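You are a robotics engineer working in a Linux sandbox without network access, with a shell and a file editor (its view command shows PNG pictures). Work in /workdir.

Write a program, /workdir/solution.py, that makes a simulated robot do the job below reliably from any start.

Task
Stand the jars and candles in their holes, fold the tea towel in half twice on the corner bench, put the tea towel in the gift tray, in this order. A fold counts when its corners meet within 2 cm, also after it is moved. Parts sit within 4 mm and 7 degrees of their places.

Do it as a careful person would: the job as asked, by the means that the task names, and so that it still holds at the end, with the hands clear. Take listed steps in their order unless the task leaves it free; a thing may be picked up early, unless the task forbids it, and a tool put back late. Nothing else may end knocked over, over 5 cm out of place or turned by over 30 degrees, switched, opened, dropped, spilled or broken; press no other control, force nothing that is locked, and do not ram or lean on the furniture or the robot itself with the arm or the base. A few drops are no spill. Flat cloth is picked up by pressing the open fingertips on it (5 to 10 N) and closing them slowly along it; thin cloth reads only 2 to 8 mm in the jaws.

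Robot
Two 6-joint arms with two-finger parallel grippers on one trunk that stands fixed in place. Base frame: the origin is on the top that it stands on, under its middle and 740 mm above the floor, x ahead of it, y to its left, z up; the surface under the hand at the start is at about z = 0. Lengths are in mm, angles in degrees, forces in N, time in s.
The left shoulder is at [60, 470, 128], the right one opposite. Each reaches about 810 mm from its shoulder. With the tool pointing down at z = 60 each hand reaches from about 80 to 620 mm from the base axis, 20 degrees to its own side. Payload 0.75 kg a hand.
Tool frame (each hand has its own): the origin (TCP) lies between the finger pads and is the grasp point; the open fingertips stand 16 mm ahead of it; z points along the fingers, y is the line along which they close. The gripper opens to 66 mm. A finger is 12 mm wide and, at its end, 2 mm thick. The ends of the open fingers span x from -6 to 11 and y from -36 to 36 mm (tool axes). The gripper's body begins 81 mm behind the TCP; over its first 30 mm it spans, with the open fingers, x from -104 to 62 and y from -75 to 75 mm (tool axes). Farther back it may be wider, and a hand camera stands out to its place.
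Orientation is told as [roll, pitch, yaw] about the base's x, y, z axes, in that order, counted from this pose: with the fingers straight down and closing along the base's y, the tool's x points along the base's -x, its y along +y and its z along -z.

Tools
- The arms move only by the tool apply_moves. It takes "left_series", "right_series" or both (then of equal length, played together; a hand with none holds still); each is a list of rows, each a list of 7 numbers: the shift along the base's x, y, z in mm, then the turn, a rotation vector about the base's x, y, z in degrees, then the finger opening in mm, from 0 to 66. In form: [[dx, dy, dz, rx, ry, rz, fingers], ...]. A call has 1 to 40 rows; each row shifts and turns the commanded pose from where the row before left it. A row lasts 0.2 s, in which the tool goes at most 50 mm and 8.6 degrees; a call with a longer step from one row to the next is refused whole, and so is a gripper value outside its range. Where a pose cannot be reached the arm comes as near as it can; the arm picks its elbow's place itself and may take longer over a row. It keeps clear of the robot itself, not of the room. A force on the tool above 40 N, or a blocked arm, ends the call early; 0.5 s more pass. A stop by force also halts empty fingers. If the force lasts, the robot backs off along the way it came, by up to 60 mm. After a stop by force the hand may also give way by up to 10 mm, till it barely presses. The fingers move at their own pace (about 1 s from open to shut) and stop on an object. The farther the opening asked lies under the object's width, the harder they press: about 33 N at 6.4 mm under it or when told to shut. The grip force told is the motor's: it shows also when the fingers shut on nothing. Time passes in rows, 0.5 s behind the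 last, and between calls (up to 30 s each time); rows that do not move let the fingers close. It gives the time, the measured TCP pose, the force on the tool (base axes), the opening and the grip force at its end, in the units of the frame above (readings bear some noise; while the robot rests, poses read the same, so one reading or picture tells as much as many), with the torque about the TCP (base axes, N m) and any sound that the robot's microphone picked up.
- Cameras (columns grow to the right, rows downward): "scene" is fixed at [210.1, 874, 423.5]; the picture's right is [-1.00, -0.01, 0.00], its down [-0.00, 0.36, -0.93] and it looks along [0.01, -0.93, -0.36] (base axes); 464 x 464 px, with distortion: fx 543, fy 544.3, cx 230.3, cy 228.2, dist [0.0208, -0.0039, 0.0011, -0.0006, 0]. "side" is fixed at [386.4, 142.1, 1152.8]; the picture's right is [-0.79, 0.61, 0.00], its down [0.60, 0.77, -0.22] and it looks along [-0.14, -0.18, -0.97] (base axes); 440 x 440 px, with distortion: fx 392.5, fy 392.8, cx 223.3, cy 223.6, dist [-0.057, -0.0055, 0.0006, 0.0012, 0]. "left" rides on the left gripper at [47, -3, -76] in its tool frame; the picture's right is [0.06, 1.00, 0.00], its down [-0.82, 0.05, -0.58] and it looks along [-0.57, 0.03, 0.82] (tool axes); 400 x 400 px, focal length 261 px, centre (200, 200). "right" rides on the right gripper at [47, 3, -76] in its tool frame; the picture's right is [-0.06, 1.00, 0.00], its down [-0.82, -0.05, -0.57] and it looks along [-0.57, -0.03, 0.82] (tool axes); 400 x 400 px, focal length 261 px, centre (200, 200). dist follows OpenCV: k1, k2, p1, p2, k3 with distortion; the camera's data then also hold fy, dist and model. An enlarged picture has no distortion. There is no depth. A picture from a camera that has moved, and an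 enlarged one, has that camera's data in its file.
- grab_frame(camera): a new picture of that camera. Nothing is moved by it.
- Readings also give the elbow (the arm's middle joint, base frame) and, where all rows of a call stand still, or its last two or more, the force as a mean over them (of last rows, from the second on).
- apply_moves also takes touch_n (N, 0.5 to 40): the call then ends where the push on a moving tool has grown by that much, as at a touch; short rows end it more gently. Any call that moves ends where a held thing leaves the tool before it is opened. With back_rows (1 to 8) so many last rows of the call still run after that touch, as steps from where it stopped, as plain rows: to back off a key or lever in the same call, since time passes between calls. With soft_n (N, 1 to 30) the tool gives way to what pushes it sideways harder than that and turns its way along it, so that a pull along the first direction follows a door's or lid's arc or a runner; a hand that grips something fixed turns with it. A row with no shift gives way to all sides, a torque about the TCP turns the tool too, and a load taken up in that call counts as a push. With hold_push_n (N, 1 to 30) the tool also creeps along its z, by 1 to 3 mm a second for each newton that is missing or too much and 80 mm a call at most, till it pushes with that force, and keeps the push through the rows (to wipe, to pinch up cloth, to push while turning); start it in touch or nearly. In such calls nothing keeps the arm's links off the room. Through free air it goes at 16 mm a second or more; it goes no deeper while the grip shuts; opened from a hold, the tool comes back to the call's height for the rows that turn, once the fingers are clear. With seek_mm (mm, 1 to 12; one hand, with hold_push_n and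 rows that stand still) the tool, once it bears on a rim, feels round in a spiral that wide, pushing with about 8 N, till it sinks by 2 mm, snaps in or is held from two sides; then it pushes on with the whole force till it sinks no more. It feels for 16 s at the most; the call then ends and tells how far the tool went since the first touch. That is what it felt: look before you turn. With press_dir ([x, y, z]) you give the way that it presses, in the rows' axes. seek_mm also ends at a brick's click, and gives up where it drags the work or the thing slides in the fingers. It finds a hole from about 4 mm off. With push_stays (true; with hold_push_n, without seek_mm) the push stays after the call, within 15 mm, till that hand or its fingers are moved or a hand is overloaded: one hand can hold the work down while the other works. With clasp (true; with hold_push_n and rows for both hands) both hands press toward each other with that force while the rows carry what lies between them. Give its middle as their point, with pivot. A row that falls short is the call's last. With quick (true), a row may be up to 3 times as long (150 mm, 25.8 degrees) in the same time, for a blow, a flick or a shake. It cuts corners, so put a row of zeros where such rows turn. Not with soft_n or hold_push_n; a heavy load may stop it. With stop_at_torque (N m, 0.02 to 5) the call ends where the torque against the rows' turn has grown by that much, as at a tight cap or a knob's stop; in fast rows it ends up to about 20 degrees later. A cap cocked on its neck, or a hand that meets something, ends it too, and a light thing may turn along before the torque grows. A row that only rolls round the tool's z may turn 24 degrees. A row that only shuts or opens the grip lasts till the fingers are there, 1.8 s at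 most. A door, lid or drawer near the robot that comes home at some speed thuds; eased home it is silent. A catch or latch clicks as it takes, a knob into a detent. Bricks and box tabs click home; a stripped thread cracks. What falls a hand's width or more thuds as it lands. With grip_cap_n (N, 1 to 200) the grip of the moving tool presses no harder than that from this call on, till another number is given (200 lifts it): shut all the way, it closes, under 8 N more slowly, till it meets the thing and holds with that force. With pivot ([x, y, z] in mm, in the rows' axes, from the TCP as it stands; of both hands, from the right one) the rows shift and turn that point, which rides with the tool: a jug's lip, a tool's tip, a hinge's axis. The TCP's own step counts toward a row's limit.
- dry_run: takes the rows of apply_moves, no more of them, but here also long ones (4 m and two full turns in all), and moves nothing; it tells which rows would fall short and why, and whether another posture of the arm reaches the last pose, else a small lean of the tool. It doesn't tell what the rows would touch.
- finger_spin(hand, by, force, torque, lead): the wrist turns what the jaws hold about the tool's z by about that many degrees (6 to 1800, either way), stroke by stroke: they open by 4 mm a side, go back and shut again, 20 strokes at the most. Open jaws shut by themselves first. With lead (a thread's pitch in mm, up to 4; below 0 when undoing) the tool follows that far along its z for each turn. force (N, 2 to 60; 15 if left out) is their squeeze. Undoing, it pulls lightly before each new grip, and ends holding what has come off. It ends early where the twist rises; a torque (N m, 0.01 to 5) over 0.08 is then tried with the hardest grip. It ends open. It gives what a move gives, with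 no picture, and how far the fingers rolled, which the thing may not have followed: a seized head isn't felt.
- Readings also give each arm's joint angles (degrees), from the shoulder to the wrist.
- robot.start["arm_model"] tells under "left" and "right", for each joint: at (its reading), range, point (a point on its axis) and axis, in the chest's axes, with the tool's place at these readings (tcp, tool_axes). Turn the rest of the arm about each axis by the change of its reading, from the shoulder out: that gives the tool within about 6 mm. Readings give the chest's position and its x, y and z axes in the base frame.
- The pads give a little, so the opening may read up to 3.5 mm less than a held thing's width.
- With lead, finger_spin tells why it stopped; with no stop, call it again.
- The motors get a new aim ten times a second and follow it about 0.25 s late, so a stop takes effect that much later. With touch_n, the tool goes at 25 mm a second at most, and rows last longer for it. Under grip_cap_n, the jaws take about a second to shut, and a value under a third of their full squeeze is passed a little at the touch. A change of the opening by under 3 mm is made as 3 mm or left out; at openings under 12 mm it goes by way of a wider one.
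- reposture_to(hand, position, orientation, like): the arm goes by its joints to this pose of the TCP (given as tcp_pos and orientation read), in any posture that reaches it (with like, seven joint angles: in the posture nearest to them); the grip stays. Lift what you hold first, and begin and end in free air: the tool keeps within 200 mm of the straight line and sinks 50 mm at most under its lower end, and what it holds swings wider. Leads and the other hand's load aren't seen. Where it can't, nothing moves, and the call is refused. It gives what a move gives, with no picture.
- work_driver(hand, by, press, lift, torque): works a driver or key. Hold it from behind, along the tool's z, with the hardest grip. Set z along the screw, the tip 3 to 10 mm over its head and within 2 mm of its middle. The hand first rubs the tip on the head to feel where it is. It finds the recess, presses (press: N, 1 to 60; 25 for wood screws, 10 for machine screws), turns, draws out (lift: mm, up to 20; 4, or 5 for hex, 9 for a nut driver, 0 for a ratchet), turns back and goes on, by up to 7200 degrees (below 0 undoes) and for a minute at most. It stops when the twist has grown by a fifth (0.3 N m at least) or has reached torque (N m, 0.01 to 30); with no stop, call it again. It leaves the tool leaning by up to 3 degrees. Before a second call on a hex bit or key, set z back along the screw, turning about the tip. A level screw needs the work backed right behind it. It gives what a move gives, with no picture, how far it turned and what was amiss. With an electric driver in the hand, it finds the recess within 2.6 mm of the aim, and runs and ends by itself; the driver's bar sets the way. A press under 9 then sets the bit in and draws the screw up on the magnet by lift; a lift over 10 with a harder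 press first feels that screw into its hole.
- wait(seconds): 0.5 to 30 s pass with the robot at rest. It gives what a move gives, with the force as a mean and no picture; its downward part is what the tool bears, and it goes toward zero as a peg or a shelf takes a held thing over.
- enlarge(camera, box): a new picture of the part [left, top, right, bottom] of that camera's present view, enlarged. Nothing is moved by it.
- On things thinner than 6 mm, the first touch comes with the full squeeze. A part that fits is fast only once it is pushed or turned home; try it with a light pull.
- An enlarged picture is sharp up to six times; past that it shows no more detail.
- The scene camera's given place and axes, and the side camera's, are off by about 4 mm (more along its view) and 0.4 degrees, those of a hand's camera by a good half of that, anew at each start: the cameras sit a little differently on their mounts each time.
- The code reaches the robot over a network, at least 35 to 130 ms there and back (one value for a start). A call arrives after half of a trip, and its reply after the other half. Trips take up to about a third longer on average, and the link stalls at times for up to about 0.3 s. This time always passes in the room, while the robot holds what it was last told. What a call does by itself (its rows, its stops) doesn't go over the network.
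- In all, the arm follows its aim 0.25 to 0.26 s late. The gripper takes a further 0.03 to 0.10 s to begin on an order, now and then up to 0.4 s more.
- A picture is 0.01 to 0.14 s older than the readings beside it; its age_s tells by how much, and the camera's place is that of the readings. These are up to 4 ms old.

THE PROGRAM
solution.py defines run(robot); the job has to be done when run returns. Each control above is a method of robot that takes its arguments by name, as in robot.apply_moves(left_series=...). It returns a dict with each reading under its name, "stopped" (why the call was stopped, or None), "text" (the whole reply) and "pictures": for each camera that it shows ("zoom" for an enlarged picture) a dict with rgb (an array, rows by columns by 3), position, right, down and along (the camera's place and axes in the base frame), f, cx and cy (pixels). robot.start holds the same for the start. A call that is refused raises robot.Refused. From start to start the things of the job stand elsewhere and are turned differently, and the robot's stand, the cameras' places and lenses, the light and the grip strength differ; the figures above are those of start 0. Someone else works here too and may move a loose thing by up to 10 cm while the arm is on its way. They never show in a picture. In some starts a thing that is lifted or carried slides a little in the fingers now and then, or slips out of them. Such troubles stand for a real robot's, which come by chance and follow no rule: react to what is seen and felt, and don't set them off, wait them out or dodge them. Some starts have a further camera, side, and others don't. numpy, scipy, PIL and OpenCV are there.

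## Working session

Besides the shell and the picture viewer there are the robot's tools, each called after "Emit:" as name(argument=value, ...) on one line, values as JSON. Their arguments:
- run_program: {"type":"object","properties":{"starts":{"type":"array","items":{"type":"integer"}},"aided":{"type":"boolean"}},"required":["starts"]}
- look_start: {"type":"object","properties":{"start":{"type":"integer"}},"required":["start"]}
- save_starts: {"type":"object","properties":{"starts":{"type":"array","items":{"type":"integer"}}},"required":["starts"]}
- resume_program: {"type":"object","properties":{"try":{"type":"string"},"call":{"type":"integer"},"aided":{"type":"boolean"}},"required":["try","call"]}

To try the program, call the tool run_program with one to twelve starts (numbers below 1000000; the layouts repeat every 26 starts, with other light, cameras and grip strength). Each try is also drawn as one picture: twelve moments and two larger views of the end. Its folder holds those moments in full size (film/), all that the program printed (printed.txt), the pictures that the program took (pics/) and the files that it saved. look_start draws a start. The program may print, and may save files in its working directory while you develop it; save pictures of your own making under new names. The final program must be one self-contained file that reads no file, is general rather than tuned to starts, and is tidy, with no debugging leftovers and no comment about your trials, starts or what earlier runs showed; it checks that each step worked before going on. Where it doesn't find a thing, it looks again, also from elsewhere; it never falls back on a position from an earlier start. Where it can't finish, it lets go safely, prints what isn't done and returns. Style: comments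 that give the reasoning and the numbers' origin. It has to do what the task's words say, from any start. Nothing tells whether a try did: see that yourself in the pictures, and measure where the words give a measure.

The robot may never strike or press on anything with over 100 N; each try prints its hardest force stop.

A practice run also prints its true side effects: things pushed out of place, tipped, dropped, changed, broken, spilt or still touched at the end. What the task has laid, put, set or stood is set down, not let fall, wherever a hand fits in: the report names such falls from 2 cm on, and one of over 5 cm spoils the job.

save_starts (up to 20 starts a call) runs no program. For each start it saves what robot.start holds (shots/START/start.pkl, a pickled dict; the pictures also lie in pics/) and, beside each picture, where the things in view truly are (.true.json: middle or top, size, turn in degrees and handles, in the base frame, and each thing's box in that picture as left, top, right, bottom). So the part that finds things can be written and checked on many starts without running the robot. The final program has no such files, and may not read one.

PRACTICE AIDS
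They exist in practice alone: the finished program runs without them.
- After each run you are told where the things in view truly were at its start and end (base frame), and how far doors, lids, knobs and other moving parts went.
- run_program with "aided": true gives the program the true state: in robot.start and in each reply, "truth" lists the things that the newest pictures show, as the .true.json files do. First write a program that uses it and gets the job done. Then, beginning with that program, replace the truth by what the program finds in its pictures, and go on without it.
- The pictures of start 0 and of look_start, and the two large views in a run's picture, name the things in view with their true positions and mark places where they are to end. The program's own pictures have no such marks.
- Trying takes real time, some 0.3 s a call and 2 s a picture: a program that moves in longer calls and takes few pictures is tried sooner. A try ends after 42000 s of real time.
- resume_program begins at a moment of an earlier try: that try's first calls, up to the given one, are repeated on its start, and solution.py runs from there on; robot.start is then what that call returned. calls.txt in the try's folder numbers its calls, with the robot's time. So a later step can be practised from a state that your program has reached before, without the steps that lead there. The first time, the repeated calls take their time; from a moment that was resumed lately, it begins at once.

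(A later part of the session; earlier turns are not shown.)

```bash
cd /workdir && cat src/75_site.py src/72_stack_sight.py; cat dev/brief.py dev/ed.py dev/t136.py; for s in 121 122 123 124; do echo == $s; cat runs/164_start$s/notes.txt | cut -c1-200; done
```

```text
# ---------------------------------------------------------------- the room left for the towel

# The board's floor and rim are 6 and 10 mm high; a candle on it or in its hole reaches up to 80 mm.
BOARD_FLOOR, BOARD_TOP, PARTS_TOP = 6.0, 10.0, 80.0


def rectangle(middle, angle, half, count=12):
    return vec(middle[:2], 0) + raised(box_sides(0, vec(half), count)[0] / 0.975, 0) @ turn_z(angle).T


def cheapest(choices, costs, lack):
    """The choice for which cost and `lack` are least together; the latter is slow to work out."""
    best = (np.inf, None)
    for index in np.argsort(costs):
        if costs[index] >= best[0]:
            break
        best = min(best, (costs[index] + lack(choices[index]), choices[index]), key=lambda entry: entry[0])
    return best[1]


class Site:
    """What the towel and the hands have to keep clear of: tray, board, parts, trunk and wall."""

    def __init__(self, eyes):
        self.eyes = eyes
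        self.plan = Plan((0, -100), (660, 620), 2.0)
        self.board = np.zeros(self.plan.shape, bool)
        self.from_board = np.full(self.plan.shape, 500.0)
        self.loose_parts = []

    def notice(self, picture):
        """Marks the board where the picture shows its tan, and clears it where it shows bench or towel."""
        seen = self.plan.draw(picture.lens, shrink(picture.free & (picture.light > 35), 2), BOARD_TOP) > 0.99
        warmth = self.plan.draw(picture.lens, blur(picture.warmth, 1.0), BOARD_TOP)
        yellow = self.plan.draw(picture.lens, picture.yellow, BOARD_TOP)
        tan = seen & (warmth > 0.11) & (yellow > -0.12) & (self.eyes.tray.distance(self.plan.xy) > 150)
        board = self.board & ~(seen & (warmth < 0.07)) | tan
        for piece in pieces(grow(shrink(board, 3), 3), 1000)[:1]:
            hull = cv2.convexHull(border(piece))
            self.board = cv2.fillConvexPoly(np.zeros(self.plan.shape, np.uint8), hull, 1) > 0
            self.from_board = distance_to(self.board) - distance_to(~self.board)
            self.from_board *= self.plan.step

    @property
    def board_edge(self):
        return np.min(self.plan.xy[self.board][:, 1], initial=250.0)

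    def board_gap(self, points):
        return sample(self.from_board, self.plan.cell(points), 300.0)

    def gap(self, points):
        """Level distance to the nearest thing. Cloth may brush the board, which is low and empty."""
        points = np.asarray(points)
        return np.min([self.eyes.tray.distance(points), self.board_gap(points) + 6, WALL_X - points[..., 0],
                       np.linalg.norm(points[..., :2], axis=-1) - 55], axis=0)

    def room(self, hand, pose, opening):
        """The least gap that an arm in this pose leaves to any of these things."""
        balls, tray = arm_balls(hand, *pose, opening), self.eyes.tray
        places, radii = balls[:, :3], balls[:, 3]
        tall = [(tray.to_base(at, 0), PART_RADIUS[kind]) for kind, at in HOLES]
        tall += [(part.middle, part.radius + 5) for part in self.loose_parts]
        prisms = [(np.maximum(tray.distance(places), -tray.distance(places, BAY_MIDDLE, BAY_HALF)), TRAY_TOP),
                  (self.board_gap(places), BOARD_TOP)]
        prisms += [(np.linalg.norm((places - foot)[:, :2], axis=1) - radius, PARTS_TOP) for foot, radius in tall]
        gaps = [np.hypot(np.maximum(beside, 0), np.maximum(places[:, 2] - top, 0)) - radii for beside, top in prisms]
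        # The balls behind the fingers are some 15 mm larger than the hand.
        above_bench = (places[:, 2] - radii)[2 * len(FINGER_BALLS):] + 15
        # Where the tray stands farther to the right, so does the wall.
        wall_y = min(WALL_Y, tray.to_base(TRAY_CORNERS, 0)[:, 1].min() - 20)
        walls = np.minimum(WALL_X - places[:, 0], places[:, 1] - wall_y) - radii
        return min(np.min(gaps), above_bench.min(), walls.min(), ball_gap(balls, TRUNK_BALLS))

    def lack(self, steps, opening):
        """By how many mm or degrees the worst of these sets of poses is out of reach or too near to something."""
        return max(max(2 - joint_margin(hand, *pose), 5 - self.room(hand, pose, opening), 0)
                   + max(8 - clearance(poses, opening), 0) for poses in steps for hand, pose in poses.items())

    def crowding(self, middles, angle, half):
        """How badly a rectangle of cloth at each of these places would run against something."""
        gaps = self.gap(np.asarray(middles)[..., None, :] + rectangle((0, 0), angle, half, 16))
        return np.maximum(14 - gaps.min(-1), 0) ** 2 / 14 + 0.05 * np.maximum(40 - gaps.min(-1), 0)

    def way_for(self, half, start, goal, handles):
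        """The least crowded way for a rectangle of cloth between two poses (middle, angle).

        It goes in steps of up to 10 degrees and 30 mm, and keeps its `handles` well within reach."""
        plan = Plan((120, -200), (470, 300), 10.0)
        turned = wrap(goal[1] - start[1])
        angles = start[1] + turned * vec([0] * 4, np.linspace(0, 1, int(abs(turned) / 10) + 2), [1] * 4)
        effort = 0.15 * (np.mgrid[-3:4, -3:4] ** 2).sum(0)
        totals = [np.linalg.norm(plan.points(0) - start[0], axis=2) ** 2]
        for angle in angles:
            cost = self.crowding(plan.points(0), angle, half)
            for hand, handle in handles.items():
                places = plan.points(0) + turn_z(angle) @ handle
                cost += np.maximum(170 - np.linalg.norm(places, axis=2), 0)
                cost += np.maximum(np.linalg.norm(places - on_bench(SHOULDER[hand]), axis=2) - 590, 0)
            totals.append(cost + ndimage.grey_erosion(totals[-1], structure=-effort, mode="nearest"))
        way = [goal]
        for total, angle in zip(totals[:0:-1], angles[::-1]):
            step = ((plan.points(0) - way[-1][0]) ** 2).sum(2) / plan.step ** 2
            way.append((plan.points(0).reshape(-1, 3)[(total + 0.15 * step + 1e3 * (step > 19)).argmin()], angle))
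        return [start] + way[::-1]

    def best_ways(self, ways, opening):
        """Picks from each hand's list of (cost, poses) so that all is within reach and keeps clear.

        Gives the poses for each hand, and by how many mm or degrees the best choice still falls short."""
        def lack(hand, poses):
            rolls = [joints(hand, *pose)[5] for pose in poses]
            wraps_round = np.abs(np.diff(rolls)).max(initial=0) > 150
            return (max(2 - min(joint_margin(hand, *pose) for pose in poses), 0) + 50 * wraps_round
                    + max(5 - min(self.room(hand, pose, opening) for pose in poses), 0))

        ranked = [sorted(((cost + 10 * (short := lack(hand, poses)), short, poses) for cost, poses in options),
                         key=lambda way: way[0])[:20] for hand, options in ways.items()]
        best = (np.inf, np.inf, None)
        for choice in sorted(product(*ranked), key=lambda choice: sum(way[0] for way in choice)):
            cost, short = (sum(way[i] for way in choice) for i in (0, 1))
            if cost >= best[0]:
                break
            paths = dict(zip(ways, (way[2] for way in choice)))
            close = max(10 - min(clearance(dict(zip(paths, poses)), opening) for poses in zip(*paths.values())), 0)
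            best = min(best, (cost + 10 * close, short + close, paths), key=lambda entry: entry[0])
        return best[2], best[1]

    def lane(self):
        """The middle and heading of the roomiest place for the flat towel that both hands reach."""
        def score(lane):
            middle, angle = lane
            room = self.gap(rectangle(middle, angle, (LENGTH / 2, WIDTH / 2), 24)).min()
            return min(room, 15) + 0.2 * min(room, 45) - 0.1 * abs(middle[1] - 20) - 0.4 * abs(angle)

        return max(((vec(320, y, 0), angle) for y in range(-60, 171, 4) for angle in range(-12, 13, 2)), key=score)


# ---------------------------------------------------------------- measuring the folded towel

class Half:
    """The towel folded once: its top layer, counted from the open end, and the outline of both layers.

    A layer that ends short may be hidden, but it makes the outline larger than that of a neat half."""

    def __init__(self, top, cloth):
        def beyond(starts, way):
            return float(np.median([cloth.reach(start, way) for start in starts]))

        def stripe(side):
            rays = top.at(np.arange(20, 60, 5)[:, None], side * np.arange(100, 134, 0.5))
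            return [ray[(cloth.at(cloth.red, ray) > 0.5).argmax()] for ray in rays]

        self.top, self.middle, self.angle = top, top.at(LENGTH / 4, 0), top.angle + 90
        # For each side (the sign of v): the outline's u at the open end and at the crease, and its v at the corner.
        vs = {side: side * np.arange(90, 121, 5) for side in (1, -1)}
        end = {side: 30 - beyond(top.at(30, vs[side]), -top.u) for side in vs}
        self.crease = {side: 160 + beyond(top.at(160, vs[side]), top.u) for side in vs}
        edge = {side: side * (100 + beyond(top.at(np.arange(15, 50, 5), side * 100), side * top.v)) for side in vs}
        self.drift = (edge[1] + edge[-1]) / 2
        # By how much the layers miss each other at the worse corner; the crease's bulge adds 3 mm to the length.
        # An outline that is too short tells only of a ripple or a curl.
        too_long = max(self.crease[side] - end[side] for side in vs) - LENGTH / 2 - 3
        self.miss = np.hypot(edge[1] - edge[-1] - WIDTH, 2 * max(too_long, 0))
        self.neat = len(top.own) >= 8 and self.miss < 22
        # A lower layer that stands out shows as a wider hem. On the far side, the second fold adds to that.
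        self.offset = beyond(stripe(1), top.v) - beyond(stripe(-1), -top.v)
        # A curled corner of the crease hides its stripe, and cannot be swept up.
        stripes = top.at(np.arange(160, 190, 2)[:, None], vec(1, -1) * (WIDTH / 2 - STRIPE_INSET))
        self.true = self.miss < 14 and -10 < self.offset < 5.5 and cloth.at(grow(cloth.red, 3), stripes).mean() > 0.94

    def at(self, along, across):
        """The place so far from the crease and from the near side, midway between the layers."""
        share = along / (LENGTH / 2 - 30)
        return self.top.at(self.crease[-1] + share * (31 - self.crease[-1]), across - WIDTH / 2 + share * self.drift)


class Quarter:
    """The towel folded twice, as the rectangle round its outline; its open end lies to the left of `angle`."""

    def __init__(self, cloth, near_angle):
        middle, size, angle = cv2.minAreaRect(cloth.rim[:, :2].astype(np.float32))
        quarters = round((near_angle - angle) / 90)
        self.cloth, self.middle, self.angle = cloth, vec(middle, 0), angle + 90 * quarters
        self.width, self.length = size[::-1] if quarters % 2 else size
        self.fill = cloth.mask.sum() / (self.width * self.length)
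        inward, left = toward(self.angle + 90), toward(self.angle + 180)
        # The middle of the end that has the creases, and the corner where they meet the second fold.
        self.crease = self.middle - cloth.reach(self.middle, -inward) * inward
        side = self.crease + 15 * inward + cloth.reach(self.crease + 15 * inward, left) * left
        self.corner = side + (25 - cloth.reach(side + 25 * inward - 12 * left, -inward)) * inward
        # Layers that miss each other by 2 cm make the outline 1 cm larger than that of a neat towel.
        misfit = max(abs(self.width - 142), abs(self.length - 202))
        self.uncovered = self.overhang = 0.0
        if lines := [line for line in cloth.stripe_lines() if len(line) > 12]:
            self.measure_top(lines)
        self.neat = misfit < 14 and self.fill > 0.85
        # Layers that stand out at the open end lie askew, and their corners twice that far apart.
        self.spoilt = misfit > 25 or self.fill < 0.8 or self.uncovered > 14 or self.overhang > 8

    def measure_top(self, lines):
        """Finds the top layer's `edge` 35 mm from its corner and the way `out` from there.

        Lower layers stand out by `uncovered` beyond that edge, and by `overhang` beyond the open end."""
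        cloth = self.cloth
        out = toward(self.angle) * np.sign((max(lines, key=len).mean(0) - self.middle) @ toward(self.angle))
        # Of two stripes, the top layer's lies nearer to the middle line.
        inner = self.middle + 62 * np.cross(UP, out)
        line = min(lines, key=lambda line: np.linalg.norm(line - inner, axis=1).min())
        along, nearest = unit(line[-1] - line[0]), line[np.linalg.norm(line - inner, axis=1).argmin()]
        spot = nearest + ((inner - nearest) @ along) * along
        self.edge, self.out = spot + STRIPE_INSET * out, out
        self.uncovered = np.median([cloth.reach(spot + aside * along, out) for aside in (-6, 0, 6)]) - STRIPE_INSET
        along *= np.sign(along @ (inner - self.middle))
        for tree, _ in cloth.trees():
            if norm(tree - inner) < 30:
                abreast = spot + ((tree - spot) @ along) * along
                self.overhang = max(cloth.reach(abreast + by * out, along) for by in (-12, 0, 12)) - TREE_COLUMNS[0]
# brief.py RUN [starts]: one line per start: the steps and the true gaps
import sys,glob,re
run=sys.argv[1]
for d in sorted(glob.glob(f'/workdir/runs/{run}_start*'),key=lambda d:int(d.split('start')[-1])):
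    s=d.split('start')[-1]
    if sys.argv[2:] and s not in sys.argv[2:]: continue
    out=[]
    for l in open(d+'/notes.txt'):
        m=re.match(r'#(\d+) t(\d+) (\S+)(.*)',l)
        if not m:
            if 'CRASH' in l: out.append('CRASH')
            continue
        n,t,w,r=m.groups(); g=re.search(r'gaps \[(.*)\]',r); g=g and [int(v) for v in g.group(1).split(',')]
        if w=='HALF': mm=re.search(r'miss(\d+)',r); out.append(f"H#{n}({'%d,%d'%tuple(g[:2]) if g else '?'}|m{mm and mm.group(1)})")
        elif w=='QUARTER': mm=re.search(r"', (-?\d+), (\d+), (\d+), ([\d.]+)",r); out.append(f"Q#{n}({max(g) if g else '?'}|{mm and mm.group(2)}x{mm and mm.group(3)}{''.join(re.findall(r' u(?=nc)|(?<=unc)[-0-9]+',r))})")
        elif w in('hang_out','pull_apart','widen','shake_out','open_ear'): out.append(w[:4]+('' if '-> True' in r else '-'))
        elif w=='stretch': out.append('str'+re.search(r'} (\d+)',r).group(1))
        elif w=='FLAT': out.append('F%s#%s(%s)'%('v' if 'down' in r else '',n,','.join(re.findall(r'\ds(-?[\d.]+)',r))))
        elif w=='STOP' and 'tool change' in r: pass
        elif w in('SLIP','TROUBLE','STOP','REACH'):
            if sum(o.startswith(w) for o in out)<3: out.append(f'{w}#{n}'+r[:50].rstrip())
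        elif w=='PARTS': out.append(f'|#{n}')
        elif w in('stand_up','set_down','draw_top_over','take_quarter'): out.append(w)
        elif w=='END': out.append(f'END t{t}')
    print(s+':',' '.join(out))
def edit(path,*pairs):
    s=open(path).read()
    for a,b in pairs:
        assert a in s,(path,a[:60]); s=s.replace(a,b)
    open(path,'w').write(s)
def between(path,a,b,new):
    s=open(path).read(); i=s.index(a); j=s.index(b,i) if b else len(s); open(path,'w').write(s[:i]+new+s[j:])
< truncated lines 252-270 >
...group(1).split(',')][-4:]); print(r,l.split()[0],[len(x)*5 for x in c.stripe_lines()]); t.hang_by_edge(c,[])
== 121
#38 t69 LOOK [14, 15, 16, 17] (456,-1,1) (385,-119,1) (425,-249,1) (542,-23,8) gaps [137, 254, 89, 136, 249, 184]
#38 t69 ROOM [ 364.4 -346.6  352.2] [ 362.2 -401.5  353.4] board 182
#43 t71 LOOK [18, 19, 20, 21] (456,-1,1) (385,-119,1) (425,-249,1) (542,-23,8) gaps [137, 254, 89, 136, 249, 184]
#43 t71 SHORT ['left', 'right'] 4 [(24, 20), (40, 0)]
#50 t92 pull_apart Cloth [C1(456,-15,0)L56..C1(395,-240,0)L91] -> True open 0.0 66.0
#55 t98 LOOK [22, 23, 24, 25] (486,139,2) (388,-47,1) (417,-232,1) (604,-82,1) gaps [210, 239, 250, 187, 377, 218]
#57 t110 REACH right row 21: the arm is stretched; short by 9.0 mm and 1.0 degrees)
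#58 t111 REACH right row 2: the arm is stretched; short by 10.0 mm and 0.0 degrees)
#63 t124 take_up {r:[[50,[[(527,-95,15),]]]..[30,[[(526,-96,16),]]]]} -> {r:[(525,-97,16),]} open 66.0 2.2
#64 t126 REACH right row 12: joint 5 at its end (1 is at the shoulder); short by 5.0 mm and
#65 t127 REACH right row 1: joint 5 at its end (1 is at the shoulder); short by 30.0 mm and
#66 t128 REACH right row 1: joint 5 at its end (1 is at the shoulder); short by 28.0 mm and
#69 t134 shake_out Cloth [] -> True open 66.0 43.8
#76 t148 REACH right row 26: joint 5 at its end (1 is at the shoulder); short by 12.0 mm an
#80 t148 LOOK [26, 27, 28, 29, 30, 31, 32, 33] (431,-149,9) (305,-166,3) (401,-229,1) (519,-43,11) gaps [127, 220, 137, 114, 85, 246]
#86 t164 pull_apart Cloth [C1(395,-243,0)L103..C-1(513,-38,0)L98] -> True open 0.0 0.0
#91 t170 LOOK [34, 35, 36, 37] (325,-121,12) (185,-27,3) (243,-140,13) (468,-129,14) gaps [168, 225, 143, 127, 84, 301]
#91 t170 hang_by_edge Cloth [C1(226,-134,0)L86..C-1(250,-38,0)L95] -> False open 66.0 66.0
#97 t188 pull_apart Cloth [C1(226,-134,0)L86..C-1(250,-38,0)L95] -> True open 0.0 0.0
#102 t193 LOOK [38, 39, 40, 41] (325,-121,12) (179,-33,3) (241,-142,7) (459,-125,26) gaps [170, 219, 134, 125, 86, 295]
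#108 t212 take_up {l:[[30,[[(403,-77,16),]]]..[42,[[(403,-73,14),]]]], r:[[30,[[(293,-82,16),]]]..[42,[[(294,-85,14),]]]]} -> {l:[(403,-73,14),], r:[(294,-85,14),]} open 5.5 3.2
#112 t223 hang_by_edge Cloth [C1(225,-136,0)L80..C-1(256,-34,0)L103] -> True open 44.0 43.8
#117 t228 LOOK [42, 43, 44, 45] (365,89,1) (239,110,3) (328,-28,1) (365,-81,3) gaps [127, 64, 170, 164, 122, 228]
#123 t248 take_up {l:[[24,[[(380,74,15),]]]..[93,[[(379,68,14),]]]], r:[[24,[[(330,-130,15),]]]..[93,[[(330,-124,14),]]]]} -> {l:[(380,81,16),], r:[(330,-137,16),]} open 2.5 2.8
#127 t260 hang_out [C1(433,81,0)L77,C-1(404,-145,0)L116] -> True open 44.0 43.5
#132 t265 LOOK [46, 47, 48, 49] (494,133,1) (268,123,1) (287,-152,1) (373,-66,1) gaps [226, 121, 232, 275, 352, 216]
#138 t284 take_up {l:[[24,[[(341,104,15),]]]..[93,[[(341,98,14),]]]], r:[[24,[[(351,-108,15),]]]..[93,[[(350,-102,14),]]]]} -> {l:[(340,110,16),], r:[(352,-114,16),]} open 2.8 2.2
#142 t297 hang_out [C-1(265,110,0)L203,C1(285,-131,0)L94] -> True open 43.5 44.5
#147 t302 LOOK [50, 51, 52, 53] (191,101,1) (442,133,4) (448,-135,10) (229,-166,5) gaps [253, 221, 269, 268, 349, 367]
#147 t302 FLAT {l:Layer(206,-26,0)a6.3n9s-1.7, r:Layer(210,-29,0)a7.0n11s-1.7} down ears [2, 3]
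#153 t321 take_up {l:[[24,[[(266,89,15),]]]..[93,[[(267,83,14),]]]], r:[[24,[[(298,-128,15),]]]..[93,[[(298,-122,14),]]]]} -> {l:[(266,96,16),], r:[(299,-135,16),]} open 2.8 2.8
#157 t334 hang_out [C-1(191,89,0)L253,C1(225,-148,0)L227] -> True open 43.8 44.0
#162 t339 LOOK [54, 55, 56, 57] (457,136,3) (195,103,2) (221,-171,1) (447,-132,8) gaps [264, 229, 268, 275, 387, 344]
#162 t339 FLAT {l:Layer(206,-28,0)a5.8n10s0.6, r:Layer(209,-31,0)a5.7n12s1.1} up ears [1, 1]
#162 t339 ABORT
== 122
#31 t52 LOOK [13, 14, 15, 16] (437,70,2) (368,-59,1) (444,-160,1) (454,29,1) gaps [146, 189, 44, 126, 230, 123]
#31 t52 ROOM [ 332.6 -458.5   13.5] [ 332.6 -458.5   13.5] board 136
#36 t55 LOOK [17, 18, 19, 20] (437,70,2) (368,-59,1) (444,-160,1) (454,29,1) gaps [146, 189, 44, 126, 230, 123]
#42 t73 pull_apart Cloth [C1(422,-161,0)L60..C-1(359,31,0)L86] -> True open 0.0 0.0
#47 t79 LOOK [21, 22, 23, 24] (491,80,2) (257,-18,1) (146,-128,1) (486,-144,1) gaps [253, 340, 224, 156, 402, 261]
#54 t102 take_up {r:[[50,[[(334,-114,15),]]]..[30,[[(333,-113,16),]]]]} -> {r:[(325,-109,16),]} open 66.1 1.7
#55 t105 REACH right row 11: joint 5 at its end (1 is at the shoulder); short by 14.0 mm an
#56 t106 REACH right row 1: joint 5 at its end (1 is at the shoulder); short by 18.0 mm and
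#57 t107 REACH right row 1: joint 5 at its end (1 is at the shoulder); short by 17.0 mm and
#60 t114 shake_out Cloth [] -> True open 66.1 44.2
#65 t120 LOOK [25, 26, 27, 28] (338,-167,3) (353,-73,1) (340,-65,4) (439,-193,20) gaps [95, 162, 105, 15, 102, 148]
#71 t140 pull_apart Cloth [] -> True open 0.0 0.0
#76 t146 LOOK [29, 30, 31, 32] (303,-42,2) (352,38,1) (337,62,2) (498,-107,1) gaps [93, 233, 205, 28, 109, 205]
#76 t146 hang_by_edge Cloth [C1(479,-99,0)L44] -> False open 66.1 66.1
#82 t170 pull_apart Cloth [C1(479,-99,0)L44] -> True open 0.0 0.0
#88 t179 LOOK [33, 34, 35, 36] (230,-3,1) (421,52,3) (447,65,3) (129,-134,18) gaps [198, 375, 166, 29, 227, 346]
#88 t179 hang_by_edge Cloth [C-1(146,-119,0)L53] -> False open 66.1 66.1
#95 t198 take_up {l:[[10,[[(305,32,15),]]]..[70,[[(306,32,16),]]]]} -> {l:[(307,33,16),]} open 2.8 66.1
#96 t201 REACH left  row 11: joint 5 at its end (1 is at the shoulder); short by 6.0 mm and
#97 t202 REACH left  row 1: joint 5 at its end (1 is at the shoulder); short by 20.0 mm and
#98 t202 REACH left  row 1: joint 5 at its end (1 is at the shoulder); short by 21.0 mm and
#101 t209 shake_out Cloth [C-1(146,-119,0)L53] -> True open 44.2 66.1
#106 t215 LOOK [37, 38, 39, 40] (465,-93,3) (389,111,1) (389,56,2) (428,-103,1) gaps [217, 163, 38, 55, 167, 217]
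#112 t233 pull_apart Cloth [C-1(384,3,0)L54] -> True open 0.0 0.0
#117 t239 LOOK [41, 42, 43, 44] (156,-90,1) (425,107,1) (370,62,2) (176,-84,2) gaps [333, 242, 20, 71, 262, 313]
#138 t285 take_up {l:[[30,[[(393,51,16),]]]..[42,[[(390,51,14),]]]], r:[[30,[[(399,-58,16),]]]..[42,[[(402,-58,14),]]]]} -> None open 44.5 43.7
#138 t285 hang_by_edge Cloth [C1(441,149,0)L174..C1(161,-54,0)L163] -> False open 44.5 43.7
#138 t285 pull_apart Cloth [C1(441,149,0)L174..C1(161,-54,0)L163] -> False open 44.5 43.7
#159 t324 take_up {l:[[30,[[(393,51,16),]]]..[42,[[(390,51,14),]]]], r:[[30,[[(399,-58,16),]]]..[42,[[(402,-58,14),]]]]} -> None open 43.7 44.5
#159 t324 hang_by_edge Cloth [C1(441,149,0)L174..C1(161,-54,0)L163] -> False open 43.7 44.5
#160 t332 REACH right row 36: the arm would meet the other arm; short by 3.0 mm and 0.0 degr
#161 t332 REACH right row 1: the arm would meet the other arm; short by 19.0 mm and 4.0 degr
#162 t333 REACH right row 1: the arm would meet the other arm; short by 20.0 mm and 4.0 degr
#163 t334 REACH right row 1: the arm would meet the other arm; short by 9.0 mm and 3.0 degre
#164 t335 REACH right row 1: the arm would meet the other arm; short by 7.0 mm and 1.0 degre
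#166 t337 REACH right row 2: the arm would meet the robot's body; short by 0.0 mm and 0.0 de
#167 t338 REACH right row 2: the arm is stretched; short by 13.0 mm and 0.0 degrees)
#167 t338 take_up {r:[[50,[[(405,4,15),]]]..[30,[[(405,2,16),]]]]} -> {r:[(405,-6,16),]} open 43.7 0.0
#168 t341 REACH right row 10: joint 5 at its end (1 is at the shoulder); short by 6.0 mm and
#169 t345 REACH right row 18: the arm is stretched; short by 6.0 mm and 4.0 degrees)
#173 t355 shake_out Cloth [C1(441,149,0)L174..C1(161,-54,0)L163] -> True open 43.7 44.0
#178 t362 LOOK [45, 46, 47, 48] (163,-89,1) (449,89,1) (366,60,17) (183,-86,2) gaps [336, 234, 20, 89, 252, 318]
#184 t379 pull_apart Cloth [C-1(401,-77,0)L161..C1(385,-97,0)L74] -> True open 0.0 0.0
#189 t385 LOOK [49, 50, 51, 52] (144,-122,1) (431,95,1) (345,62,12) (171,-109,2) gaps [359, 244, 29, 92, 272, 330]
#195 t406 take_up {l:[[30,[[(332,52,16),]]]..[42,[[(330,55,14),]]]], r:[[30,[[(225,-46,16),]]]..[42,[[(227,-48,14),]]]]} -> {l:[(332,52,16),], r:[(227,-48,14),]} open 2.8 0.6
#199 t418 hang_by_edge Cloth [C-1(141,-114,0)L276..C1(370,-95,0)L85] -> True open 43.4 44.0
#204 t422 LOOK [53, 54, 55, 56] (388,-118,10) (381,24,22) (426,-8,15) (346,-193,1) gaps [142, 202, 86, 55, 116, 220]
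#210 t441 REACH left  row 2: joint 2 at its end (1 is at the shoulder); short by 9.0 mm and 
#210 t441 pull_apart Cloth [C1(340,-171,0)L64..C1(450,38,0)L80] -> True open 0.0 0.0
#210 t441 ABORT
== 123
#38 t72 LOOK [14, 15, 16, 17] (449,119,1) (377,-6,1) (405,-113,1) (485,68,2) gaps [144, 197, 62, 110, 236, 130]
#38 t72 ROOM [ 348.5 -227.9  179.5] [ 324.6 -362.8  180.2] board 160
#43 t75 LOOK [18, 19, 20, 21] (449,119,1) (377,-6,1) (405,-113,1) (485,68,2) gaps [144, 197, 62, 110, 236, 130]
#49 t94 pull_apart Cloth [C1(394,-95,0)L74..C-1(476,-50,0)L90] -> True open 0.0 0.0
#54 t101 LOOK [22, 23, 24, 25] (497,107,1) (313,43,2) (134,-109,2) (491,-35,1) gaps [194, 364, 142, 234, 422, 194]
#76 t156 take_up {r:[[50,[[(322,-82,15),]]]..[30,[[(320,-81,16),]]]]} -> None open 66.0 43.6
#82 t171 STOP stopped in row 4 (left hand): the held thing left the tool; the commanded pose is now the 
#82 t171 take_up {l:[[10,[[(445,88,15),]]]..[70,[[(446,87,16),]]]]} -> {l:[(453,81,16),]} open 0.7 43.6
#83 t175 REACH left  row 13: joint 5 at its end (1 is at the shoulder); short by 11.0 mm an
#84 t175 REACH left  row 1: joint 5 at its end (1 is at the shoulder); short by 25.0 mm and
#85 t176 REACH left  row 1: joint 5 at its end (1 is at the shoulder); short by 13.0 mm and
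#88 t183 shake_out Cloth [] -> True open 44.2 43.6
#93 t188 LOOK [26, 27, 28, 29] (495,104,2) (316,47,1) (140,-114,1) (492,-42,1) gaps [187, 359, 146, 238, 416, 197]
#106 t233 take_up {l:[[24,[[(444,79,15),]]]..[93,[[(442,73,14),]]]], r:[[24,[[(435,-68,15),]]]..[93,[[(433,-62,14),]]]]} -> {l:[(445,86,16),], r:[(440,-81,15),]} open 2.0 2.0
#110 t246 hang_out [C1(496,86,0)L75,C-1(510,-55,0)L372] -> True open 44.2 43.6
#115 t251 LOOK [30, 31, 32, 33] (549,111,2) (196,101,3) (185,-169,1) (448,-115,10) gaps [353, 268, 247, 270, 459, 331]
#115 t251 FLAT {l:Layer(188,-27,0)a-0.7n12s0.5, r:Layer(184,-29,0)a-0.1n11s1.1} up ears [7, 0]
#135 t290 take_up {l:[[24,[[(267,79,15),]]]..[93,[[(267,73,14),]]]], r:[[24,[[(257,-136,15),]]]..[93,[[(257,-130,14),]]]]} -> {l:[(267,85,16),], r:[(257,-143,16),]} open 2.3 2.3
#139 t303 hang_out [C-1(192,85,0)L290,C1(182,-148,0)L312] -> True open 43.6 43.6
#144 t308 LOOK [34, 35, 36, 37] (198,98,1) (445,100,4) (455,-165,3) (222,-168,13) gaps [247, 233, 267, 265, 367, 348]
#144 t308 FLAT {l:Layer(207,-34,0)a3.1n10s-3.0, r:Layer(205,-35,0)a3.6n11s-2.9} down ears [3, 3]
#149 t320 open_ear left Layer(207,-34,0)a3.1n10s-3.0 -> False open 24.1 43.6
#155 t335 take_up {l:[[24,[[(273,77,15),]]]..[93,[[(273,70,14),]]]], r:[[24,[[(288,-140,15),]]]..[93,[[(288,-134,14),]]]]} -> {l:[(273,83,16),], r:[(288,-147,16),]} open 2.0 2.3
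#159 t348 hang_out [C-1(198,82,0)L243,C1(214,-153,0)L235] -> True open 43.9 44.2
#164 t353 LOOK [38, 39, 40, 41] (439,108,6) (197,102,5) (201,-169,1) (463,-149,13) gaps [242, 263, 258, 271, 365, 365]
#164 t353 FLAT {l:Layer(202,-27,0)a1.5n13s-0.5, r:Layer(198,-29,0)a2.2n13s0.4} up ears [3, 0]
#164 t353 ABORT
== 124
#38 t70 LOOK [14, 15, 16, 17] (401,87,2) (331,-36,1) (391,-148,1) (469,39,1) gaps [141, 202, 83, 127, 235, 157]
#38 t70 ROOM [ 387.2 -350.6   85.3] [ 380.7 -415.    84.8] board 150
#43 t72 LOOK [18, 19, 20, 21] (401,87,2) (331,-36,1) (391,-148,1) (469,39,1) gaps [141, 202, 83, 127, 235, 157]
#49 t92 pull_apart Cloth [C-1(462,71,0)L78..C-1(319,62,0)L77] -> True open 0.0 0.0
#54 t99 LOOK [22, 23, 24, 25] (498,100,2) (273,8,1) (144,-116,1) (445,-100,2) gaps [243, 301, 206, 178, 414, 203]
#61 t124 take_up {r:[[50,[[(354,-91,15),]]]..[30,[[(353,-91,16),]]]]} -> {r:[(344,-91,16),]} open 65.9 2.6
#62 t127 REACH right row 11: joint 5 at its end (1 is at the shoulder); short by 10.0 mm an
#63 t128 REACH right row 1: joint 5 at its end (1 is at the shoulder); short by 15.0 mm and
#64 t129 REACH right row 1: joint 5 at its end (1 is at the shoulder); short by 10.0 mm and
#67 t137 shake_out Cloth [] -> True open 65.9 43.8
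#72 t143 LOOK [26, 27, 28, 29] (432,-157,3) (281,-58,8) (333,-123,4) (407,-104,29) gaps [180, 80, 64, 83, 104, 135]
#78 t163 pull_apart Cloth [C-1(497,-50,0)L103] -> True open 0.0 0.0
#83 t170 LOOK [30, 31, 32, 33] (185,-91,2) (328,120,1) (315,79,2) (233,-53,8) gaps [254, 155, 61, 43, 214, 197]
#83 t170 hang_by_edge Cloth [C-1(356,-99,0)L139,C1(317,-113,0)L121] -> False open 65.4 65.4
#89 t185 pull_apart Cloth [C-1(356,-99,0)L139,C1(317,-113,0)L121] -> True open 0.0 0.0
#94 t191 LOOK [34, 35, 36, 37] (191,-122,1) (393,134,1) (362,98,2) (249,-72,4) gaps [326, 204, 76, 47, 278, 251]
#94 t191 hang_by_edge Cloth [C1(346,-115,0)L113] -> False open 65.6 65.9
#94 t191 SHORT ['left'] 1 [(1, 37)]
#101 t214 take_up {l:[[10,[[(378,64,15),]]]..[70,[[(379,63,16),]]]]} -> {l:[(378,64,15),]} open 2.6 65.9
#105 t229 shake_out Cloth [C1(346,-115,0)L113] -> True open 44.3 65.9
#110 t235 LOOK [38, 39, 40, 41] (200,16,2) (333,-39,1) (522,25,1) (229,-48,2) gaps [143, 301, 70, 199, 322, 104]
#116 t259 take_up {l:[[24,[[(486,35,15),]]]..[93,[[(480,33,14),]]]], r:[[24,[[(260,6,15),]]]..[93,[[(266,9,14),]]]]} -> {l:[(486,35,15),], r:[(255,3,16),]} open 1.9 2.6
#120 t273 hang_out [C1(506,11,0)L41,C-1(293,-57,0)L97] -> True open 43.5 44.2
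#128 t280 LOOK [42, 43, 44, 45, 46, 47] (305,-231,31) (398,-90,1) (518,112,1) (221,-73,1) gaps [171, 349, 181, 234, 404, 177]
#133 t297 STOP stopped in row 8 (right hand): the held thing left the tool; the commanded pose is now the
#135 t304 take_up {l:[[24,[[(263,-44,15),]]]..[93,[[(266,-49,14),]]]], r:[[24,[[(387,-185,15),]]]..[93,[[(383,-180,14),]]]]} -> {l:[(259,-38,16),], r:[(391,-192,16),]} open 2.9 6.1
#139 t318 hang_out [C-1(199,-82,0)L244,C1(311,-244,0)L141] -> True open 43.7 43.8
#144 t323 LOOK [48, 49, 50, 51] (421,-104,27) (258,-112,1) (219,90,5) (459,102,1) gaps [165, 240, 211, 205, 280, 293]
#150 t346 take_up {l:[[24,[[(481,73,15),]]]..[93,[[(480,67,14),]]]], r:[[24,[[(453,-112,15),]]]..[93,[[(454,-106,14),]]]]} -> {l:[(482,80,16),], r:[(452,-120,16),]} open 2.2 2.2
#154 t360 hang_out [C1(528,73,0)L72,C-1(516,-136,0)L92] -> True open 43.8 44.3
#159 t365 LOOK [52, 53, 54, 55] (467,-111,15) (199,-111,1) (160,88,5) (491,84,3) gaps [268, 331, 196, 202, 365, 351]
#165 t388 take_up {l:[[24,[[(443,59,15),]]]..[93,[[(443,53,14),]]]], r:[[24,[[(478,-133,15),]]]..[93,[[(481,-128,14),]]]]} -> {l:[(443,65,16),], r:[(474,-139,16),]} open 2.7 4.6
#169 t403 hang_out [C1(518,63,0)L358,C-1(498,-157,0)L36] -> True open 44.3 44.5
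#174 t408 LOOK [56, 57, 58, 59] (571,-112,9) (263,-106,2) (196,80,6) (458,82,1) gaps [308, 262, 224, 197, 421, 270]
#174 t408 SHORT ['left', 'right'] 10 [(-7, 15), (17, 26)]
#174 t408 SHORT ['left'] 10 [(-7, 15)]
#181 t432 pull_apart Cloth [C-1(196,66,0)L168..C1(510,80,0)L312] -> True open 65.9 0.0
#181 t432 ABORT
```

```bash
cd /workdir && for r in 146 148 154 162; do python3 dev/brief.py $r | sed -E 's/(stand_up|take_quarter|draw_top_over) //g' | cut -c1-260; done
```

```text
52: |#281 pull hang F#312(1.5,3.1) str23 F#325(-2.9,-1.3) H#340(3,4|m8) H#348(5,5|m6) STOP#358 stopped in row 3 (right hand): the held thing lef SLIP#358 ['fold_again', 'fold_over', 'carry'] 65.9 0.0 set_down H#362(5,5|m9) Q#395(10|138x204) Q#403(7|137x202) Q#
61: |#325 pull hang F#356(3.1,3.5) hang Fv#371(-2.0,-0.8) open Fv#382(-1.9,-0.6) hang F#397(1.6,1.8) str20 F#409(-5.2,-4.8) H#424(6,2|m7) H#432(4,3|m10) SLIP#441 ['fold_again', 'fold_over', 'sweep'] 65.8 0.3 set_down H#445(5,2|m8) H#453(5,3|m9) Q#485(13|143x20
62: |#297 pull hang F#328(2.2,3.1) hang Fv#343(-2.4,-1.7) hang F#358(1.7,1.7) str20 F#370(-5.7,-5.2) H#385(7,6|m12) H#393(9,4|m9) H#401(8,4|m18) H#409(8,4|m12) Q#441(18|144x201) Q#449(13|144x201) Q#482(13|142x203) Q#504(13|142x203) END t901
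72: STOP#92 stopped in row 5 (left hand): the held thing left |#301 pull hang F#332(3.3,3.2) hang Fv#347(-2.2,-1.7) open Fv#358(-1.9,-1.3) hang F#380(1.8,2.5) str23 F#393(-2.3,-2.3) H#408(10,5|m2) STOP#419 stopped in row 4 (right hand): the held thing lef hang
73: STOP#234 stopped in row 5 (right hand): the held thing lef STOP#269 stopped in row 5 (right hand): the held thing lef |#361 pull hang F#392(2.7,2.6) str26 F#405(-2.6,-2.4) H#420(4,4|m6) H#428(5,4|m3) STOP#438 stopped in row 3 (right hand): the held thing l
74: |#311 pull hang F#342(2.3,2.6) str25 F#355(-3.5,-2.9) H#370(17,11|m14) hang hang hang F#420(-1.2,-0.8) H#435(3,3|m6) H#443(2,1|m6) Q#475(18|141x208) Q#483(16|141x210) SLIP#492 ['stow', 'take_quarter', 'sweep'] 1.1 65.9 set_down Q#496(16|142x210) SLIP#500 [
75: |#297 pull STOP#326 stopped in row 4 (right hand): the held thing lef hang pull pull pull- shak pull hang STOP#406 stopped in row 8 (left hand): the held thing left hang Fv#417(-1.0,-1.1) open- hang F#437(0.6,1.0) str15 F#449(-2.8,-3.6) H#464(11,3|m8) H#47
77: STOP#289 stopped in row 5 (left hand): the held thing left |#352 pull hang F#383(2.7,2.7) hang Fv#398(-0.7,-0.5) open Fv#410(0.4,0.6) hang F#425(0.6,0.7) str14 F#438(-4.6,-4.4) H#453(4,8|m13) H#461(8,8|m9) H#469(6,7|m9) H#477(5,8|m11) Q#509(6|142x202) Q#51
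79: |#302 pull hang F#333(0.3,1.2) hang Fv#348(-2.3,-0.7) open Fv#359(-1.0,-0.3) hang F#374(2.2,2.6) str24 F#387(-4.0,-3.3) H#402(5,6|m12) H#410(4,4|m9) H#418(5,4|m8) Q#450(18|142x202) REACH#456 left  row 3: the arm is stretched; short by 17.0 Q#458(18|140x203
80: |#419 pull hang F#450(2.3,2.9) hang Fv#465(-1.9,-1.4) open Fv#476(-2.0,-1.5) hang F#491(2.1,1.9) str22 F#504(-3.2,-3.2) H#519(24,12|m17) hang Fv#539(-0.8,-0.6) hang F#554(0.5,0.7) str14 F#567(-3.5,-3.1) H#582(7,4|m10) H#590(6,3|m41) H#598(6,4|m20) H#606(6,
81: STOP#117 stopped in row 5 (right hand): the held thing lef |#385 pull hang F#416(3.3,3.3) hang hang F#446(2.3,2.0) hang Fv#461(-1.9,-1.3) open Fv#473(-2.1,-1.6) hang F#488(0.5,1.0) str15 F#500(-3.0,-0.4) H#515(9,7|m16) H#523(6,2|m8) SLIP#532 ['fold_again',
82: |#302 pull hang F#333(3.4,4.0) hang Fv#348(-2.2,-1.6) open Fv#359(-2.0,-1.6) hang F#374(1.6,1.5) str19 F#386(-3.3,-4.2) H#401(4,6|m8) H#409(3,6|m9) Q#441(26|144x200) Q#449(26|143x200) Q#481(27|143x206) Q#499(26|142x204) END t870
83: |#296 pull wide hang F#339(0.8,1.4) hang Fv#354(-1.1,-0.8) open Fv#366(-1.1,-0.8) hang F#381(1.7,2.2) str22 F#394(-2.8,-2.5) H#409(4,3|m10) H#417(3,3|m6) H#425(3,3|m8) Q#457(13|137x199) Q#465(9|136x201) Q#498(11|139x203) Q#509(11|140x203) END t909
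84: STOP#198 stopped in row 5 (right hand): the held thing lef |#379 pull hang F#410(2.5,1.8) str23 F#424(-2.5,-2.8) H#439(8,4|m8) H#447(7,6|m8) SLIP#456 ['fold_again', 'fold_over', 'sweep'] 66.0 0.0 set_down H#460(6,6|m5) Q#492(13|139x203) Q#500(13|140x202) Q
85: |#282 pull hang F#313(1.7,2.3) str22 F#325(-1.7,-1.0) str9 F#339(-3.6,-3.0) H#354(4,4|m9) H#362(5,6|m8) H#370(5,5|m7) H#378(4,5|m7) Q#411(8|136x200) Q#419(6|138x203) Q#451(9|141x205) Q#455(9|141x205) END t778
86: |#291 pull hang F#322(2.1,1.8) str22 F#335(-2.6,-2.4) H#350(9,2|m9) H#358(7,3|m9) H#366(7,3|m11) Q#399(11|139x206) REACH#405 left  row 3: the arm is stretched; short by 17.0 Q#407(13|139x206) Q#440(17|143x213) Q#451(17|143x212) END t773
89: |#325 pull hang F#356(2.3,1.6) hang Fv#371(-1.3,-0.9) open Fv#382(-0.8,-0.6) hang F#397(1.6,1.9) str20 F#410(-5.8,-5.6) H#425(7,4|m8) H#433(5,4|m8) Q#465(24|138x198) Q#473(17|140x202) Q#505(28|143x207) Q#527(27|143x208) END t961
90: |#332 pull hang F#363(2.1,3.0) str25 F#376(-2.9,-1.9) H#391(3,4|m6) H#399(3,3|m6) Q#431(10|138x201) Q#439(9|139x202) Q#472(15|140x207) Q#483(13|141x206) END t798
91: |#302 pull hang F#336(3.3,3.3) hang Fv#351(-2.3,-2.2) open Fv#362(-1.7,-1.4) hang F#377(1.2,1.2) str17 F#390(-5.0,-5.0) H#405(4,3|m9) H#413(4,2|m10) Q#445(9|138x200) Q#453(8|138x204) Q#487(30|141x212) Q#501(30|141x213) END t876
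92: |#332 pull hang F#363(2.4,3.2) str27 F#375(-0.9,0.2) str14 F#389(-5.1,-4.1) str9 F#402(-2.3,-1.3) H#417(3,5|m6) H#425(3,5|m7) Q#457(10|141x201) Q#465(11|139x204) Q#497(11|140x205) Q#508(10|142x205) END t888
93: |#290 REACH#299 left  row 31: the arm is stretched; short by 11.0 pull hang F#324(3.4,3.3) hang Fv#339(-2.7,-2.0) open Fv#350(-2.7,-2.0) hang F#365(1.6,1.8) str20 F#377(-2.2,-3.6) H#392(5,4|m10) H#400(5,3|m12) Q#433(9|141x201) REACH#438 left  row 23: joint
94: |#306 hang pull hang hang F#383(1.9,2.2) str22 F#395(-5.4,-4.8) H#410(8,5|m10) H#418(7,5|m8) Q#450(8|142x201) Q#458(8|142x201) Q#491(13|141x205) Q#511(11|142x205) END t932
95: |#280 pull hang hang hang hang Fv#356(-1.8,-1.6) hang F#371(1.1,1.1) str17 F#383(-3.5,-3.6) H#398(14,11|m15) H#406(15,10|m15) Q#440(20|143x210) Q#448(17|141x205) Q#480(24|144x206) Q#491(24|144x206) END t920
96: STOP#103 stopped in row 6 (right hand): the held thing lef |#323 REACH#334 left  row 4: the arm is stretched; short by 18.0 pull hang F#354(1.6,2.0) str21 F#367(-2.9,-2.3) H#382(19,10|m16) hang hang hang F#446(1.2,1.9) hang Fv#461(-1.8,-1.5) hang F#476(0.2
97: |#297 pull hang F#328(1.7,2.2) hang Fv#343(-0.7,-0.5) open Fv#354(-0.8,-0.5) hang F#369(0.5,0.8) str14 F#382(-2.7,-2.4) H#397(5,2|m9) H#405(4,3|m66) hang Fv#425(-0.0,0.1) open- hang F#447(0.5,0.4) str13 F#459(-3.2,-3.5) H#474(3,4|m10) H#482(2,3|m12) Q#514(
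98: |#292 pull hang F#323(1.7,1.4) hang Fv#338(-2.3,-1.8) open Fv#350(-1.1,-0.7) hang F#365(1.6,1.5) str20 F#378(-3.3,-3.5) H#393(5,6|m11) H#401(4,5|m13) Q#434(6|141x202 u2) Q#442(8|142x202 u3) Q#475(14|140x205 u9) Q#487(13|140x205 u10) END t896
99: |#288 pull hang F#319(1.6,1.5) str19 F#331(-2.1,-1.7) H#346(4,3|m6) H#354(4,5|m6) Q#387(10|140x203 u7) Q#395(10|140x202 u5) SLIP#420 ['fold_and_stow', 'stow', 'take_quarter'] 2.0 30. set_down Q#424(10|140x203 u6) SLIP#449 ['fold_and_stow', 'stow', 'take_qu
100: |#295 pull hang F#326(0.6,1.6) str17 F#339(-2.5,-0.6) H#354(8,5|m4) H#362(6,4|m8) STOP#372 stopped in row 3 (right hand): the held thing lef SLIP#372 ['fold_again', 'fold_over', 'carry'] 65.6 0.0 set_down H#376(5,4|m6) SLIP#384 ['fold_again', 'fold_over',
101: |#298 pull
102: STOP#198 stopped in row 5 (right hand): the held thing lef |#348 pull hang F#379(3.5,4.1) str32 F#391(-1.8,-1.1) str12 F#404(-3.7,-3.2) H#419(4,5|m10) H#427(4,5|m8) Q#459(10|142x200 u3) Q#467(9|140x202 u5) Q#500(13|140x205 u7) Q#520(12|140x205 u7) END t92
103: |#342 pull hang F#373(2.4,1.9) hang Fv#388(-1.0,-0.5) open Fv#399(-1.0,-0.3) hang F#414(1.3,0.4) str15 F#428(-4.0,-4.2) H#443(5,5|m9) H#451(4,4|m12) STOP#461 stopped in row 4 (right hand): the held thing lef SLIP#461 ['fold_again', 'fold_over', 'carry'] 6
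104: STOP#208 stopped in row 5 (left hand): the held thing left |#312 pull hang F#343(2.3,2.3) str24 F#355(-2.7,-1.7) H#370(6,5|m12) H#378(4,5|m11) Q#410(7|142x200 u3) Q#418(7|140x206 u2) Q#450(14|141x206 u9) Q#454(14|141x207 u8) END t775
105: |#293 pull hang F#324(1.3,1.2) hang Fv#339(-0.2,0.1) hang F#354(1.1,1.6) str18 F#367(-5.0,-4.7) H#382(3,4|m8) H#390(3,4|m8) Q#422(11|142x200 u7) Q#430(13|140x209 u7) Q#462(14|141x205 u10) Q#473(13|141x205 u10) END t830
107: STOP#187 stopped in row 5 (left hand): the held thing left STOP#385 stopped in row 5 (right hand): the held thing lef |#415 pull hang F#446(2.3,2.9) hang Fv#461(-1.6,-0.9) open Fv#472(-1.6,-0.9) hang F#487(1.2,2.0) str19 F#499(-1.2,-0.5) str10 F#512(-4.0,
108: REACH#126 right row 3: the arm would meet the robot's body; REACH#143 right row 3: the arm would meet the robot's body; REACH#160 right row 3: the arm would meet the robot's body; TROUBLE#417 not all jars and candles stand in their holes set_down END t672
109: |#296 pull wide hang F#339(1.9,2.3) hang Fv#354(-1.5,-0.6) open Fv#365(-1.1,-0.4) hang F#380(0.9,1.1) str16 F#392(-2.4,-2.5) H#407(6,3|m9) H#415(7,4|m9) Q#447(15|140x200 u10) REACH#453 left  row 4: the arm is stretched; short by 10.0 Q#455(15|139x203 u9) 
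```

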